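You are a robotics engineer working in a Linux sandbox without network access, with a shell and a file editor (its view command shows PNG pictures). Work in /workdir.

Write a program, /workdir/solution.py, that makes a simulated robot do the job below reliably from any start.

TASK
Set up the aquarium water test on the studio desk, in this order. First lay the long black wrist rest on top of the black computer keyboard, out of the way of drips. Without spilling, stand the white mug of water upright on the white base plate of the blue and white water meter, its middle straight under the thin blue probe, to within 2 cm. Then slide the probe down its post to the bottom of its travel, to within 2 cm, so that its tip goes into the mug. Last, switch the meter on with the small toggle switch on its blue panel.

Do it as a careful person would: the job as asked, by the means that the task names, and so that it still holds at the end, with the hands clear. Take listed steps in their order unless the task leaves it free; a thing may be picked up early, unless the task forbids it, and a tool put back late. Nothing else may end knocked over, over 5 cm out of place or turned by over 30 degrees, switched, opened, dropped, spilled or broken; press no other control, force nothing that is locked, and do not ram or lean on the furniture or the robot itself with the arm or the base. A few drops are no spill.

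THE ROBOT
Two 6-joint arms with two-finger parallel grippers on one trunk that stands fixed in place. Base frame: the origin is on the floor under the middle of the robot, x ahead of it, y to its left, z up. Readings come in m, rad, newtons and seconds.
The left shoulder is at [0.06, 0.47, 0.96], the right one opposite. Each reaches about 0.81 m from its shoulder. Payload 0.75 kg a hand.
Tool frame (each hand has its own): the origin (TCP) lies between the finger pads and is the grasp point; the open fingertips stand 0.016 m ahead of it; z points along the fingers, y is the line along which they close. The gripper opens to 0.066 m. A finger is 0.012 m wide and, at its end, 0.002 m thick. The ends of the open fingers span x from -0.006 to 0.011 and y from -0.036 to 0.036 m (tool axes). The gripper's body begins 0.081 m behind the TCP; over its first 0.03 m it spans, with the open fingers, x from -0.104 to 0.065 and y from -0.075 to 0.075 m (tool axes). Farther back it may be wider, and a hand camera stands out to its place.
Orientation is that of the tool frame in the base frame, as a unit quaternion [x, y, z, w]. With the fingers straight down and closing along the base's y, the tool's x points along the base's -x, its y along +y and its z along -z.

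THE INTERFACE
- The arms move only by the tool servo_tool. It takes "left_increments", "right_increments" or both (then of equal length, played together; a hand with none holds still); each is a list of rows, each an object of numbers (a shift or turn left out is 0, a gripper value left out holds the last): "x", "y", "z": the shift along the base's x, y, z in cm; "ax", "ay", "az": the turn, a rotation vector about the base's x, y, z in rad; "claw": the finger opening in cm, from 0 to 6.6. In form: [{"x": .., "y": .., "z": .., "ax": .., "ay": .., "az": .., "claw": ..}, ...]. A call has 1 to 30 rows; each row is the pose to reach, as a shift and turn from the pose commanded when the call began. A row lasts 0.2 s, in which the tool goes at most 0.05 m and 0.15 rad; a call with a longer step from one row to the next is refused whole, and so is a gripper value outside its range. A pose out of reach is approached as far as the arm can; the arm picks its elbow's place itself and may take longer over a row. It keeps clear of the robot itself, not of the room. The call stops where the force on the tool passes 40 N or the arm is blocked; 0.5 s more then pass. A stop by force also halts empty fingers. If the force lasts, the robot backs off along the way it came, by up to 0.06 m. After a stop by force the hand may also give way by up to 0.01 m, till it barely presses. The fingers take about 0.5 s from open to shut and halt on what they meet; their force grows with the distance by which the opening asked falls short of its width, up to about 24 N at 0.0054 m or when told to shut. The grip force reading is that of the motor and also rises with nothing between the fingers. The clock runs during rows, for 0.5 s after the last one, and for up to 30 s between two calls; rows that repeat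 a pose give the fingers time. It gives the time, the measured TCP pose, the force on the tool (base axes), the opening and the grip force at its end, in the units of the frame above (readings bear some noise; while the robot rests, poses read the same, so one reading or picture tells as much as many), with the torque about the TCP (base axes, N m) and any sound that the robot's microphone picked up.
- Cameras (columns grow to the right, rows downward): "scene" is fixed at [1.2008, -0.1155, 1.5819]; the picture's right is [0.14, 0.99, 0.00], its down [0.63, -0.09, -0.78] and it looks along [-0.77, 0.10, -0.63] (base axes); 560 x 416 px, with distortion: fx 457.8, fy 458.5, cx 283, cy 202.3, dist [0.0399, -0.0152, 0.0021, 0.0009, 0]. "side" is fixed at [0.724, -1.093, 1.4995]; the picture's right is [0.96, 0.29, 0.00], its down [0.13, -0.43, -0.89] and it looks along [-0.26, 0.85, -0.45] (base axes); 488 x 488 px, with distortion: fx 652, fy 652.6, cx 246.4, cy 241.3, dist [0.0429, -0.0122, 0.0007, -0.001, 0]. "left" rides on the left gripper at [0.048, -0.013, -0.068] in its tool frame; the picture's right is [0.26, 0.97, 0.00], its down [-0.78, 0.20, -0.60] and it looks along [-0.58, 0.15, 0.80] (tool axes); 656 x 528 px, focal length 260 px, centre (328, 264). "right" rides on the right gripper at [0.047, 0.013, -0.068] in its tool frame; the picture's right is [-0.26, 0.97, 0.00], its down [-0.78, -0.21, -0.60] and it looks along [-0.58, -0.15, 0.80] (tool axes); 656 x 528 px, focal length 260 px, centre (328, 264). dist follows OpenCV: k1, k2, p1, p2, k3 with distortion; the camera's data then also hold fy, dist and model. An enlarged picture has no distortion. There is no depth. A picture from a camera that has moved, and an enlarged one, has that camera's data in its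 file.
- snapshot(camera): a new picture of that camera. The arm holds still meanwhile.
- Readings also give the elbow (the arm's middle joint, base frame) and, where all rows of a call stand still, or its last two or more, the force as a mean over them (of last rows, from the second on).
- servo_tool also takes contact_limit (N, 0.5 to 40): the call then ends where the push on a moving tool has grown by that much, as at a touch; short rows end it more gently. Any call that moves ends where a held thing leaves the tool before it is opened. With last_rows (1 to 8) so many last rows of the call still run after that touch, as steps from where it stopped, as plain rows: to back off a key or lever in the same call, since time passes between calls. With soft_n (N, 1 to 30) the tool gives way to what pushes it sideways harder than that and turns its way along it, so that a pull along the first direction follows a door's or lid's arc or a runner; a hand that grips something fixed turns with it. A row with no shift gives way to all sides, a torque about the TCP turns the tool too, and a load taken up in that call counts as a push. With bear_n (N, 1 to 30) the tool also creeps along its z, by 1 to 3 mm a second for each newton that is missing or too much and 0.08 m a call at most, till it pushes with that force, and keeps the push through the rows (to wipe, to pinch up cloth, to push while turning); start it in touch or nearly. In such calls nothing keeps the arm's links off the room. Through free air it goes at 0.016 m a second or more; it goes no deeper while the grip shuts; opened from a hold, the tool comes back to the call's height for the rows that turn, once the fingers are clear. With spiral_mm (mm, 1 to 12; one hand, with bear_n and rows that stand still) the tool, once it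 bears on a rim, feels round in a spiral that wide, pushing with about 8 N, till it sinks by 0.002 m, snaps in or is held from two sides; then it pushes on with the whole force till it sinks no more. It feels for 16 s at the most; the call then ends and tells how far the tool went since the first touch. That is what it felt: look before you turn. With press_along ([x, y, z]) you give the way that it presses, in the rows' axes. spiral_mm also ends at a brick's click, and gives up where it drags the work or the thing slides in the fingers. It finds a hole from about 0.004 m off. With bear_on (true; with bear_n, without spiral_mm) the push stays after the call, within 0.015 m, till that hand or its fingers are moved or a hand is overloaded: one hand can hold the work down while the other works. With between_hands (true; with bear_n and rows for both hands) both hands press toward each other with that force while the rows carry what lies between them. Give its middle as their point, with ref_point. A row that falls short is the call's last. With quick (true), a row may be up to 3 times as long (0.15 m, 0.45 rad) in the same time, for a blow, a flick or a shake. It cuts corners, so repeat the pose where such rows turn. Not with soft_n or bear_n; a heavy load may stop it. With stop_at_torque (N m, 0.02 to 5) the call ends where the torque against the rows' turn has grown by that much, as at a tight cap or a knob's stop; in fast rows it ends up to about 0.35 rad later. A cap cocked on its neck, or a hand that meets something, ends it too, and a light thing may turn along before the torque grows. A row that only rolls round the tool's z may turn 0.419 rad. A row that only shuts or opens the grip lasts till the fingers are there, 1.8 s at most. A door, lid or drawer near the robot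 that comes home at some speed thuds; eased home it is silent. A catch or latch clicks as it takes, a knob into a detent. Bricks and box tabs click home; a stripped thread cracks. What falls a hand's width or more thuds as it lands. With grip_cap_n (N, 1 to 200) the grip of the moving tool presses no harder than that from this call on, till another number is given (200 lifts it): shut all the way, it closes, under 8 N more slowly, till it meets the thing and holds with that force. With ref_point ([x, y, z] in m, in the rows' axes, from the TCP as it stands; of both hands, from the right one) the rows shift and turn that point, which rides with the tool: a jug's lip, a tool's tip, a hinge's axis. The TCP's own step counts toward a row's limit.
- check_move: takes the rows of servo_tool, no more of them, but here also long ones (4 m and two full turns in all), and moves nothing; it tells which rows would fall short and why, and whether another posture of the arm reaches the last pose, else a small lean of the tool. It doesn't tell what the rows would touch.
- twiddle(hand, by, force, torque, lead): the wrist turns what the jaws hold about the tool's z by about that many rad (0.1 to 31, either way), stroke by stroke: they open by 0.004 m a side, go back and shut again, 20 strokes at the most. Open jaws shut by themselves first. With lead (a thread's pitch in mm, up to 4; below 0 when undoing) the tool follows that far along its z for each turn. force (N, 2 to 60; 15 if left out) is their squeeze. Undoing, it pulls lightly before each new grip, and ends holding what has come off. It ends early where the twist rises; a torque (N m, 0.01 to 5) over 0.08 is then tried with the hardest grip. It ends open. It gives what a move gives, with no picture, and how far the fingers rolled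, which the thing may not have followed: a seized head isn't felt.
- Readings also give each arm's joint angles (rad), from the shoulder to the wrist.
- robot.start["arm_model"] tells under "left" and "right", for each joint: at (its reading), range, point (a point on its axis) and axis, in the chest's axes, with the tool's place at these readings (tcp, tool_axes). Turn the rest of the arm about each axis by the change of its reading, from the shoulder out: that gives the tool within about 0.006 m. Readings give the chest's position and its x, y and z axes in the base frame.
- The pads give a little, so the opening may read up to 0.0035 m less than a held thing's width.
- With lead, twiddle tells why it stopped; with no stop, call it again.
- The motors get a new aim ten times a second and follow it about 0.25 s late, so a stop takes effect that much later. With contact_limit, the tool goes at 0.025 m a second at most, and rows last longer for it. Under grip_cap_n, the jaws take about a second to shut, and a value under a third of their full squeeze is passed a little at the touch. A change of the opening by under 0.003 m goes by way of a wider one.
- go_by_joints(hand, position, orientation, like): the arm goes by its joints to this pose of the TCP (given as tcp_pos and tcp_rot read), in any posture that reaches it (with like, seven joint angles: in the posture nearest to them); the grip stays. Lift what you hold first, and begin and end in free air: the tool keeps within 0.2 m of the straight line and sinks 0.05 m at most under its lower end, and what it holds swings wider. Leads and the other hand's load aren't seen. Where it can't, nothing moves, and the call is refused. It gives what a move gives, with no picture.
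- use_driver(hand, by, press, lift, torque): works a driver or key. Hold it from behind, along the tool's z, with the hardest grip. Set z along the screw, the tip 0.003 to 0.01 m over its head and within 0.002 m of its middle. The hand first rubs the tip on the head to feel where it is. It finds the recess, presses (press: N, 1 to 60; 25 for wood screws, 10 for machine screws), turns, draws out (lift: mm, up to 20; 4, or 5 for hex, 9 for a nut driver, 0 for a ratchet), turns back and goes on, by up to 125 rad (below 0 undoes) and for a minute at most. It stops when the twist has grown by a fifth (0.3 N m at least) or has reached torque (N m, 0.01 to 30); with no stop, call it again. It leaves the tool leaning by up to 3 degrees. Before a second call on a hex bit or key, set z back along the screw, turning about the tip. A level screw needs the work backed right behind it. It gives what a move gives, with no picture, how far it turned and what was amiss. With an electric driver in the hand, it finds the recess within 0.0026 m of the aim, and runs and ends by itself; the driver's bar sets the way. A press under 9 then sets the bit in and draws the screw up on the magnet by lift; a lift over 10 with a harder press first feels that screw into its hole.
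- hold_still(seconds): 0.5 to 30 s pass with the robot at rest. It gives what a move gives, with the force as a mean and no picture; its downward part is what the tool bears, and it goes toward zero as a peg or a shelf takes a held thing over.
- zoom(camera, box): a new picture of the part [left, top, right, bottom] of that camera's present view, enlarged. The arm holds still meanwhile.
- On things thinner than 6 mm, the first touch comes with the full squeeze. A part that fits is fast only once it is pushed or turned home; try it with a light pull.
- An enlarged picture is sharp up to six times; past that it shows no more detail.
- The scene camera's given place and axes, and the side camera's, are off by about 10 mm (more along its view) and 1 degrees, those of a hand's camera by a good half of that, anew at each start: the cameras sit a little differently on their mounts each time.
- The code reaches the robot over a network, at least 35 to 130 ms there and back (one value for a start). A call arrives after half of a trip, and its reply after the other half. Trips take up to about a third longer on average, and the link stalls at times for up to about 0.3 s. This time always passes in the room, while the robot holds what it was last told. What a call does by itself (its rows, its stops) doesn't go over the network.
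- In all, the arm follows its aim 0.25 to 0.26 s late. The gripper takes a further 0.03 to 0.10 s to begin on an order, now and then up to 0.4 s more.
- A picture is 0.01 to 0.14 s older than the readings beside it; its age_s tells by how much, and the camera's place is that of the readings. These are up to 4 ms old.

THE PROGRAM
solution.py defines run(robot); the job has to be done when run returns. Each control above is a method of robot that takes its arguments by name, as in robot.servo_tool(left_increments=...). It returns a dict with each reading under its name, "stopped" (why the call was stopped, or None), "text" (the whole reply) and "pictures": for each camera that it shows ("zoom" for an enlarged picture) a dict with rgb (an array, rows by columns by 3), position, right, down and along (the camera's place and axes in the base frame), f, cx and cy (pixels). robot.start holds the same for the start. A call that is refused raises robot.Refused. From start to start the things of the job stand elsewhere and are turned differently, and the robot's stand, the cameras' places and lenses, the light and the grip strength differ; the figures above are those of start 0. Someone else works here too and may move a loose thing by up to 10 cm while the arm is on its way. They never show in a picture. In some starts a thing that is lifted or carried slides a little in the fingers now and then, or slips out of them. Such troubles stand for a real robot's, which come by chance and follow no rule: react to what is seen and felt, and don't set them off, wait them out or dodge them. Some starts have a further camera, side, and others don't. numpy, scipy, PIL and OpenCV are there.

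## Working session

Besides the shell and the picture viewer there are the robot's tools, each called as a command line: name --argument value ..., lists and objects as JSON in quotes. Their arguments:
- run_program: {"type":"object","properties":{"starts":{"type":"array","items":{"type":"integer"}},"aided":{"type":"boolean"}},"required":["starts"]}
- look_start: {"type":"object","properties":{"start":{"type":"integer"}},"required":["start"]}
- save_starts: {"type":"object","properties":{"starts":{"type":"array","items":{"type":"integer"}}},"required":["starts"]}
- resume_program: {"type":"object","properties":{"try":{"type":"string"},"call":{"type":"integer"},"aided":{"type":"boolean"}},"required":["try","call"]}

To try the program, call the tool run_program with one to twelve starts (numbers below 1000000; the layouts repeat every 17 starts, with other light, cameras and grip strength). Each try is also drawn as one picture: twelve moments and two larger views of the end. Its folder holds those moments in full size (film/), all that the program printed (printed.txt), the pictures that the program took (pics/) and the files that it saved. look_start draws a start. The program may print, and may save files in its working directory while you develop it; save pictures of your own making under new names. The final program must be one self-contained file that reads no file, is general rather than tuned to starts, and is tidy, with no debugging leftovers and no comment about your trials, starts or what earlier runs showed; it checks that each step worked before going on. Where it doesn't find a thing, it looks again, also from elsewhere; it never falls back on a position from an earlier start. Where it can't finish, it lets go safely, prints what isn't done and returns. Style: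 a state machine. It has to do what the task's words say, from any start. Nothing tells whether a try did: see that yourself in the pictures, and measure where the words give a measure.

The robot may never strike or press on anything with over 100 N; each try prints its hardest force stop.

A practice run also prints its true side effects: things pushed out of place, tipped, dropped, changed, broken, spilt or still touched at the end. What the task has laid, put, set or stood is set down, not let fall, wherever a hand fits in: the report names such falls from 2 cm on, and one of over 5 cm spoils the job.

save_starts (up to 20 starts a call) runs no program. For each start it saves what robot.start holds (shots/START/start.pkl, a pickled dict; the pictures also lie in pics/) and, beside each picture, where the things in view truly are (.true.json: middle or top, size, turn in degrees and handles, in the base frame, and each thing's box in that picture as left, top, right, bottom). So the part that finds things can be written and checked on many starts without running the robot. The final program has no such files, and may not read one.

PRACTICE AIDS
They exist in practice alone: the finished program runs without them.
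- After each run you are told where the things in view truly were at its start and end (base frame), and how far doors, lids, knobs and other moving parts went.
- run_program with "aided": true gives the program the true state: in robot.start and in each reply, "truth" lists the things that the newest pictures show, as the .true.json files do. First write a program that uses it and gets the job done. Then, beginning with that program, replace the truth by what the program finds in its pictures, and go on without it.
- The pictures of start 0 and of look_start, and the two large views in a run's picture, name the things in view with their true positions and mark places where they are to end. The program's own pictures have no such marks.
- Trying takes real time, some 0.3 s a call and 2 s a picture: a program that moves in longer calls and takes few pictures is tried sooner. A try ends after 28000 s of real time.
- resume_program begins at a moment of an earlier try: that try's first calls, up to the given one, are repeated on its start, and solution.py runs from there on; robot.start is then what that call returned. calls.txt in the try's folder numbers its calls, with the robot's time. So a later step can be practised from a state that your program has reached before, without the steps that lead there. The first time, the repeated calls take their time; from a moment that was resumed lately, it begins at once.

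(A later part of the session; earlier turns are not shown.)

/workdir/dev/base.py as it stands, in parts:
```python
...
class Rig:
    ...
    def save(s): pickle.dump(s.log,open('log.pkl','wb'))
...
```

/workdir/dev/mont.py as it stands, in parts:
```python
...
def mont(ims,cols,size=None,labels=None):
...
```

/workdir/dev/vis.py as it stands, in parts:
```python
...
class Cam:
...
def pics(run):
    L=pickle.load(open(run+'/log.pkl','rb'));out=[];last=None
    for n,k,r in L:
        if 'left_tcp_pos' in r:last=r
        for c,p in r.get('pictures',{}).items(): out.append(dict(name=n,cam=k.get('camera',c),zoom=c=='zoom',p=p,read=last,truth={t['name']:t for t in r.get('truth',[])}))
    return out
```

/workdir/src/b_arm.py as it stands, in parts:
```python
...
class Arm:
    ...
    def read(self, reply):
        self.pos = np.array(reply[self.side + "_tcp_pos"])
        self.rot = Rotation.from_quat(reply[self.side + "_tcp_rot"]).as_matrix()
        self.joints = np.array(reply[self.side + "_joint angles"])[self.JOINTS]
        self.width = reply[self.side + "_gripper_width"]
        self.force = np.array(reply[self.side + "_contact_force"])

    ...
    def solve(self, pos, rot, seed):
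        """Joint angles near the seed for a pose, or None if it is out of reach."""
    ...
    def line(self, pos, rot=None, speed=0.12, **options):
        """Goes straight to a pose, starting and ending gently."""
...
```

```bash
cd /workdir; cat dev/rec.py dev/vis.py dev/mont.py dev/t2.py; cat dev/an4.py dev/an5.py
```

```text
_run = run
class _Rec:
    def __init__(s, robot):
        s._r = robot; s.start = robot.start; s.Refused = robot.Refused; s.log = [('start', {}, robot.start)]; s.truth = {}; s._note(robot.start)
    def _note(s, rep):
        for t in rep.get('truth', []): s.truth[t['name']] = t
    def __getattr__(s, name):
        def call(**k):
            rep = getattr(s._r, name)(**k); s.log.append((name, k, rep)); s._note(rep)
            extra = [l for l in rep['text'].split('\n') if not l.startswith(('left_', 'right_', 'chest', 't:', 'left joints', 'right joints', 'taken', 'zoom', 'truth')) and 'times; it has' not in l]
            if extra or rep.get('stopped'): print('   [%d %s] %s %s' % (len(s.log) - 1, name, rep.get('stopped'), ' | '.join(extra)[:300]))
            return rep
        return call
def run(robot):
    import pickle
    np.set_printoptions(precision=4, suppress=True, linewidth=200)
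    r = _Rec(robot)
    try: _run(r)
    finally: pickle.dump(r.log, open('log.pkl', 'wb'))
import numpy as np,cv2,pickle
from scipy.spatial.transform import Rotation as Rot
np.set_printoptions(precision=4,suppress=True,linewidth=200)
class Cam:
    def __init__(s,p):
        s.rgb=p['rgb'];s.c=np.array(p['position'],float);s.R=Rot.from_matrix(np.array([p['right'],p['down'],p['along']]).T).as_matrix();s.f=p['f'];s.pp=np.array([p['cx'],p['cy']])
    def proj(s,X):
        d=(np.asarray(X)-s.c)@s.R
        return d[...,:2]/d[...,2:]*s.f+s.pp
    def hit(s,u,z):
        u=np.asarray(u,float);d=np.concatenate([(u-s.pp)/s.f,np.ones(u.shape[:-1]+(1,))],-1)@s.R.T
        return s.c+d*((z-s.c[2])/d[...,2:])
    def top(s,x0,x1,y0,y1,z,res):
        X,Y=np.meshgrid(np.arange(x1,x0,-res),np.arange(y1,y0,-res),indexing='ij')
        u=s.proj(np.stack([X,Y,X*0+z],-1)).astype(np.float32)
        return cv2.remap(s.rgb,u[...,0],u[...,1],cv2.INTER_CUBIC)
def pics(run):
    L=pickle.load(open(run+'/log.pkl','rb'));out=[];last=None
    for n,k,r in L:
        if 'left_tcp_pos' in r:last=r
        for c,p in r.get('pictures',{}).items(): out.append(dict(name=n,cam=k.get('camera',c),zoom=c=='zoom',p=p,read=last,truth={t['name']:t for t in r.get('truth',[])}))
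    return out
import cv2,numpy as np,sys
def mont(ims,cols,size=None,labels=None):
    if size is None: size=(max(i.shape[1] for i in ims),max(i.shape[0] for i in ims))
    rows=(len(ims)+cols-1)//cols
    M=np.zeros((rows*size[1],cols*size[0],3),np.uint8)
    for k,i in enumerate(ims):
        if i.ndim==2: i=cv2.cvtColor(i,cv2.COLOR_GRAY2BGR)
        s=min(size[0]/i.shape[1],size[1]/i.shape[0])
        i=cv2.resize(i,(int(i.shape[1]*s),int(i.shape[0]*s)),interpolation=cv2.INTER_AREA if s<1 else cv2.INTER_CUBIC)
        if labels: cv2.putText(i,str(labels[k]),(4,16),0,0.55,(0,255,255),1,cv2.LINE_AA)
        M[k//cols*size[1]:k//cols*size[1]+i.shape[0],k%cols*size[0]:k%cols*size[0]+i.shape[1]]=i
    return M
def gam(i,g=0.6): return (255*(i/255.)**g).astype(np.uint8)
if __name__=='__main__':
    out=sys.argv[1];cols=int(sys.argv[2]);w=int(sys.argv[3]);g=float(sys.argv[4]);fs=sys.argv[5:]
    ims=[gam(cv2.imread(f),g) for f in fs]
    h=int(w*max(i.shape[0]/i.shape[1] for i in ims))
    cv2.imwrite(out,mont(ims,cols,(w,h),[f[-28:] for f in fs]))
def run(robot):
    l=Arm(robot,'left');a=Arm(robot,'right');T=robot.truth
    def go(arm,p,R,how='swing',**k):
        p=np.array(p,float)
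        try: getattr(arm,how)(p,R,**k)
        except Trouble as e: print(e); return
        robot.snapshot(camera=arm.side)
    W=np.array(T['wrist rest']['centre']);y=wrapped(T['wrist rest']['yaw']-90,180)
    go(l,[.40,.36,1.13],pointing(0))
    go(l,[.48,.36,1.07],pointing(0))
    go(l,[.38,.34,1.18],pointing(-10,40,180))
    go(l,[.40,.36,1.1],pointing(20))
    go(l,[W[0],W[1],.93],pointing(90+y,-10))
    go(l,[W[0],W[1],.87],pointing(90+y,-10),'line')
    go(l,[W[0],W[1],.84],pointing(90+y,-10),'line')
    go(l,[W[0],W[1],.93],pointing(90+y,-10),'line',claw=.03)
    Kb=np.array(T['computer keyboard']['centre']);go(l,[Kb[0]-.03,Kb[1],.95],pointing(90,-15),'line',claw=.066)
    l.swing(np.array([.35,.47,1.1]),pointing(20))
    S=np.array(T['water meter sample stand']['top']);M=np.array(T['mug']['centre'])+[0,.019,0];M[2]=.885
    go(a,[.39,-.22,1.15],pointing(0,35,180))
    R=pointing(15,35,180);G=M+.037*yawed(105)@X
    go(a,G+[-.02,0,.11],R);go(a,G+[0,0,.04],R,'line')
    go(a,G+[-.02,0,.11],R,'line',claw=.03)
    go(a,S+[-.09,.07,.2],pointing(-35,35,180),'line',claw=.066)
    go(a,S+[-.09,0,.32],pointing(-5,35,180),'line')
    go(a,S+[-.02,0,.32],pointing(-5,35,180),'line',claw=.006)
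    a.line(S+[-.09,-.1,.32],pointing(-5,35,180))
    go(a,S+[-.06,-.1,.12],pointing(-5,35,180),'line')
import sys; sys.path.insert(0,'dev')
from vis import *; from mont import *
from scipy.optimize import least_squares
def samp(img,u):
    sh=u.shape[:-1];u=u.reshape(-1,sh[-1],2).astype(np.float32)
    return cv2.remap(img,u[...,0],u[...,1],cv2.INTER_LINEAR,borderMode=cv2.BORDER_CONSTANT,borderValue=np.nan).reshape(sh)
def chans(rgb):
    f=cv2.GaussianBlur(rgb.astype(np.float32),(0,0),0.7)
    return dict(g=f.mean(2),b=f[...,2]-f[...,0],B=f[...,2].copy(),r=f[...,0].copy())
D0=dict(px0=-.055,px1=.085,py0=-.165,py1=-.065,pz=.04,dx0=.028,dx1=.052,dy0=-.161,dy1=-.069,postx=.08,postr=.006,prr=.005,tip=.125,gx=0,gy=0.)
def model(D,c):
    E=[]
    def seg(a,b,ch,pol,n=14):
        a,b=np.array(a),np.array(b);t=np.linspace(.08,.92,n)[:,None]
        E.append((a+(b-a)*t,np.tile((b-a)/np.linalg.norm(b-a),(n,1)),ch,pol))
    def rect(x0,x1,y0,y1,z,ch,pol):
        C=[(x0,y0,z),(x1,y0,z),(x1,y1,z),(x0,y1,z)]
        for i in range(4): seg(C[i],C[(i+1)%4],ch,pol)
    rect(D['px0'],D['px1'],D['py0'],D['py1'],D['pz'],'b',1)
    rect(D['dx0'],D['dx1'],D['dy0'],D['dy1'],D['pz']+.0005,'B',-1)
    lo=-.010; hi=-.001
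    seg((-.065-D['gx'],.065,lo if c[0]<-.065 else hi),(-.065-D['gx'],-.175 if c[0]<-.065 else -.06,lo if c[0]<-.065 else hi),'g',1,20)
    seg((.095,.065+D['gy'],lo if c[1]>.065 else hi),(-.065,.065+D['gy'],lo if c[1]>.065 else hi),'g',1)
    seg((.095,-.03,lo if c[0]>.095 else hi),(.095,.065,lo if c[0]>.095 else hi),'g',1,10)
    v=-c[:2]/np.linalg.norm(c[:2]);n=np.array([-v[1],v[0]])*D['prr']
    seg((*n,D['tip']),(*n,.22),'b',-1); seg((*-n,.22),(*-n,D['tip']),'b',-1)
    return E
def fit(cam,S,x,D,reaches,tcp):
    ch=chans(cam.rgb)
    def pr(P,x):
        R=Rot.from_rotvec(x[:3]).as_matrix()
        d=(P+S-(tcp+x[3:6]+R@(cam.c-tcp)))@(R@cam.R); return d[:,:2]/d[:,2:]*cam.f+cam.pp
    cc=lambda x:tcp+x[3:6]+Rot.from_rotvec(x[:3]).apply(cam.c-tcp)-S
    for reach in reaches:
        U=[];N=[];W=[]
        for P,T,c,pol in model(D,cc(x)):
            u=pr(P,x);t=pr(P+T*1e-3,x)-u;t/=np.linalg.norm(t,axis=1)[:,None];n=np.c_[t[:,1],-t[:,0]]
            o=np.arange(-reach-1,reach+1.1,.5);v=samp(ch[c],u[:,None]+n[:,None]*o[:,None]);g=np.nan_to_num(pol*(v[:,2:]-v[:,:-2]));o=o[1:-1]
            k=np.clip(g.argmax(1),1,len(o)-2);i=np.arange(len(k));a,b,c_=g[i,k-1],g[i,k],g[i,k+1]
            off=o[k]+.25*np.clip((a-c_)/np.minimum(a-2*b+c_,-1e-6),-2,2)
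            U.append(u+n*off[:,None]);N.append(n);W.append((b>5)*1.)
        U,N,W=map(np.concatenate,(U,N,W));c0=cc(x)
        def res(x,D=D,U=U,N=N,W=W,c0=c0): return ((pr(np.concatenate([e[0] for e in model(D,c0)]),x)-U)*N).sum(1)*W
        x=least_squares(lambda x:np.r_[res(x),x[:3]/.1,x[3:]/.02],x,loss='cauchy',f_scale=max(.4,reach/6)).x
    return x,res,pr(np.concatenate([e[0] for e in model(D,c0)]),x),U,W
def init(cam,S,tcp):
    f=cam.rgb.astype(float);m=((f[...,2]-f[...,0])>0.25*f[...,2]+8)&(f[...,2]>f[...,1])
    m=cv2.morphologyEx(m.astype(np.uint8),cv2.MORPH_OPEN,np.ones((3,3)));m=cv2.morphologyEx(m,cv2.MORPH_CLOSE,np.ones((5,5)))
    n,lab,st,ce=cv2.connectedComponentsWithStats(m);X=S+[.015,-.115,.04];u=cam.proj(X)
    k=1+np.argmax(st[1:,4]*(np.linalg.norm(ce[1:]-u,axis=1)<70))
    ys,xs=np.nonzero(lab==k);H=cam.hit(np.c_[xs,ys],X[2]);Y=(H.min(0)+H.max(0))/2
    a=(Y-cam.c)/np.linalg.norm(Y-cam.c);b=(X-cam.c)/np.linalg.norm(X-cam.c)
    return np.r_[np.cross(a,b),0,0,0]
if __name__=='__main__':
    A=[]
    for run,S in (('runs/003_start4',[.52,-.246,.802]),('runs/002_start0',[.57,-.296,.802])):
        S=np.array(S)
        for p in [p for p in pics(run) if p['cam']=='right' and not p['zoom']][:17 if '003' in run else 5]:
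            cam=Cam(p['p']);tcp=np.array(p['read']['right_tcp_pos']);A.append([cam,S,init(cam,S,tcp),tcp,p])
    D=dict(D0)
    for it in range(2):
        R=[];ims=[]
        for a in A:
            cam,S,x,tcp,p=a;x,res,u,U,W=fit(cam,S,x,D,(12,8,5,3,2) if it==0 else (3,2),tcp);a[2]=x;R.append(res)
            im=gam(cam.rgb[...,::-1],.7).copy();im=cv2.resize(im,None,fx=2,fy=2)
            for q,w in zip(u,W): cv2.circle(im,tuple((q*2+.5).round().astype(int)),2,(0,255,0) if w else(0,0,255),-1)
            ims.append(im[:800,200:1100])
            Rt=Rot.from_quat(p['read']['right_tcp_rot']).as_matrix();r=res(x)
            if it: print('w base',np.degrees(x[:3]).round(1),'w tool',np.degrees(Rt.T@x[:3]).round(1),'dp',(x[3:]*1e3).round(1),'dp tool',(Rt.T@x[3:]*1e3).round(1),'inl',((np.abs(r)<.7)&(W>0)).sum())
        keys=[k for k in D if k not in('postx','postr','tip','px0','py1')]
        def allres(v):
            DD=dict(D);DD.update(zip(keys,v[:len(keys)]));return np.concatenate([r(v[len(keys)+6*i:len(keys)+6*i+6],DD) for i,r in enumerate(R)]+[(v[:len(keys)]-[D0[k] for k in keys])/.002])
        if it==0:
            v=least_squares(allres,np.r_[[D[k] for k in keys],np.concatenate([a[2] for a in A])],loss='cauchy',f_scale=.4,max_nfev=6,x_scale=1e-3).x
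            D.update(zip(keys,v));print({k:round(float(x)*1e3,1) for k,x in D.items()})
    cv2.imwrite('dev/m1.png',mont(ims[:18:2]+ims[-3:],4,(450,400)))
import sys; sys.path.insert(0,'dev')
from vis import *; from mont import *
ims=[]
for run,h in(('runs/003_start4','right'),('runs/002_start0','left')):
    P=[p for p in pics(run) if p['cam']==h and not p['zoom']]
    A=np.array([p['p']['rgb'] for p in P]).astype(np.float32).mean(3)
    G=[]
    for a in A:
        l=np.log(cv2.GaussianBlur(a,(0,0),.8)+10);gx=cv2.Sobel(l,cv2.CV_32F,1,0);gy=cv2.Sobel(l,cv2.CV_32F,0,1);G.append(np.minimum(np.hypot(gx,gy),.8))
    im=np.clip(np.median(G,0)*400,0,255).astype(np.uint8);im=cv2.cvtColor(cv2.resize(im,None,fx=1.4,fy=1.4,interpolation=cv2.INTER_CUBIC),cv2.COLOR_GRAY2BGR)
    p=P[0];cam=Cam(p['p']);tcp=np.array(p['read'][h+'_tcp_pos']);R=Rot.from_quat(p['read'][h+'_tcp_rot']).as_matrix()
    print((cam.c-tcp)@R,R.T@cam.R)
    for s in(1,-1):
        for f in (lambda d:(.006+.36*d,s*.034,.016-d),lambda d:(-.006-.36*d,s*.034,.016-d),lambda d:(.006+.36*d,s*(.036+.26*d),.016-d)):
            for d in np.arange(0,.061,.005):
                u=cam.proj(tcp+R@np.array(f(d)));cv2.circle(im,tuple(((u+.5)*1.4-.5).round().astype(int)),2,(0,255,0),-1)
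    ims.append(im[180:])
cv2.imwrite('dev/m1.png',mont(ims,2))
import glob
for s in range(17):
    d=pickle.load(open(f'shots/{s}/start.pkl','rb'));o=[]
    for h in('left','right'):
        cam=Cam(d['pictures'][h]);tcp=np.array(d[h+'_tcp_pos']);R=Rot.from_quat(d[h+'_tcp_rot']).as_matrix();o+=[((cam.c-tcp)@R*1e3).round(0),(R.T@cam.R[:,2]).round(2)]
    print(s,*o)
```

```bash
cd /workdir; cat > dev/show.py <<'E'
import sys; sys.path.insert(0,'dev')
from vis import *; from mont import *
run,h=sys.argv[1],sys.argv[2]
P=[p for p in pics(run) if p['cam']==h and not p['zoom']]
cols=int(sys.argv[3]) if len(sys.argv)>3 else 4
idx=[int(i) for i in sys.argv[5].split(',')] if len(sys.argv)>5 else range(len(P))
w=int(sys.argv[4]) if len(sys.argv)>4 else 440
cv2.imwrite('dev/m1.png',mont([gam(P[i]['p']['rgb'][...,::-1],.7) for i in idx],cols,(w,int(w*.805)),list(idx)))
E
python3 dev/show.py runs/006_start8 left 4 440; cp dev/m1.png dev/m2.png; python3 dev/show.py runs/006_start8 right 4 440
```

```text
(no output)
```

View /workdir/dev/m2.png

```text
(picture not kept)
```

View /workdir/dev/m1.png

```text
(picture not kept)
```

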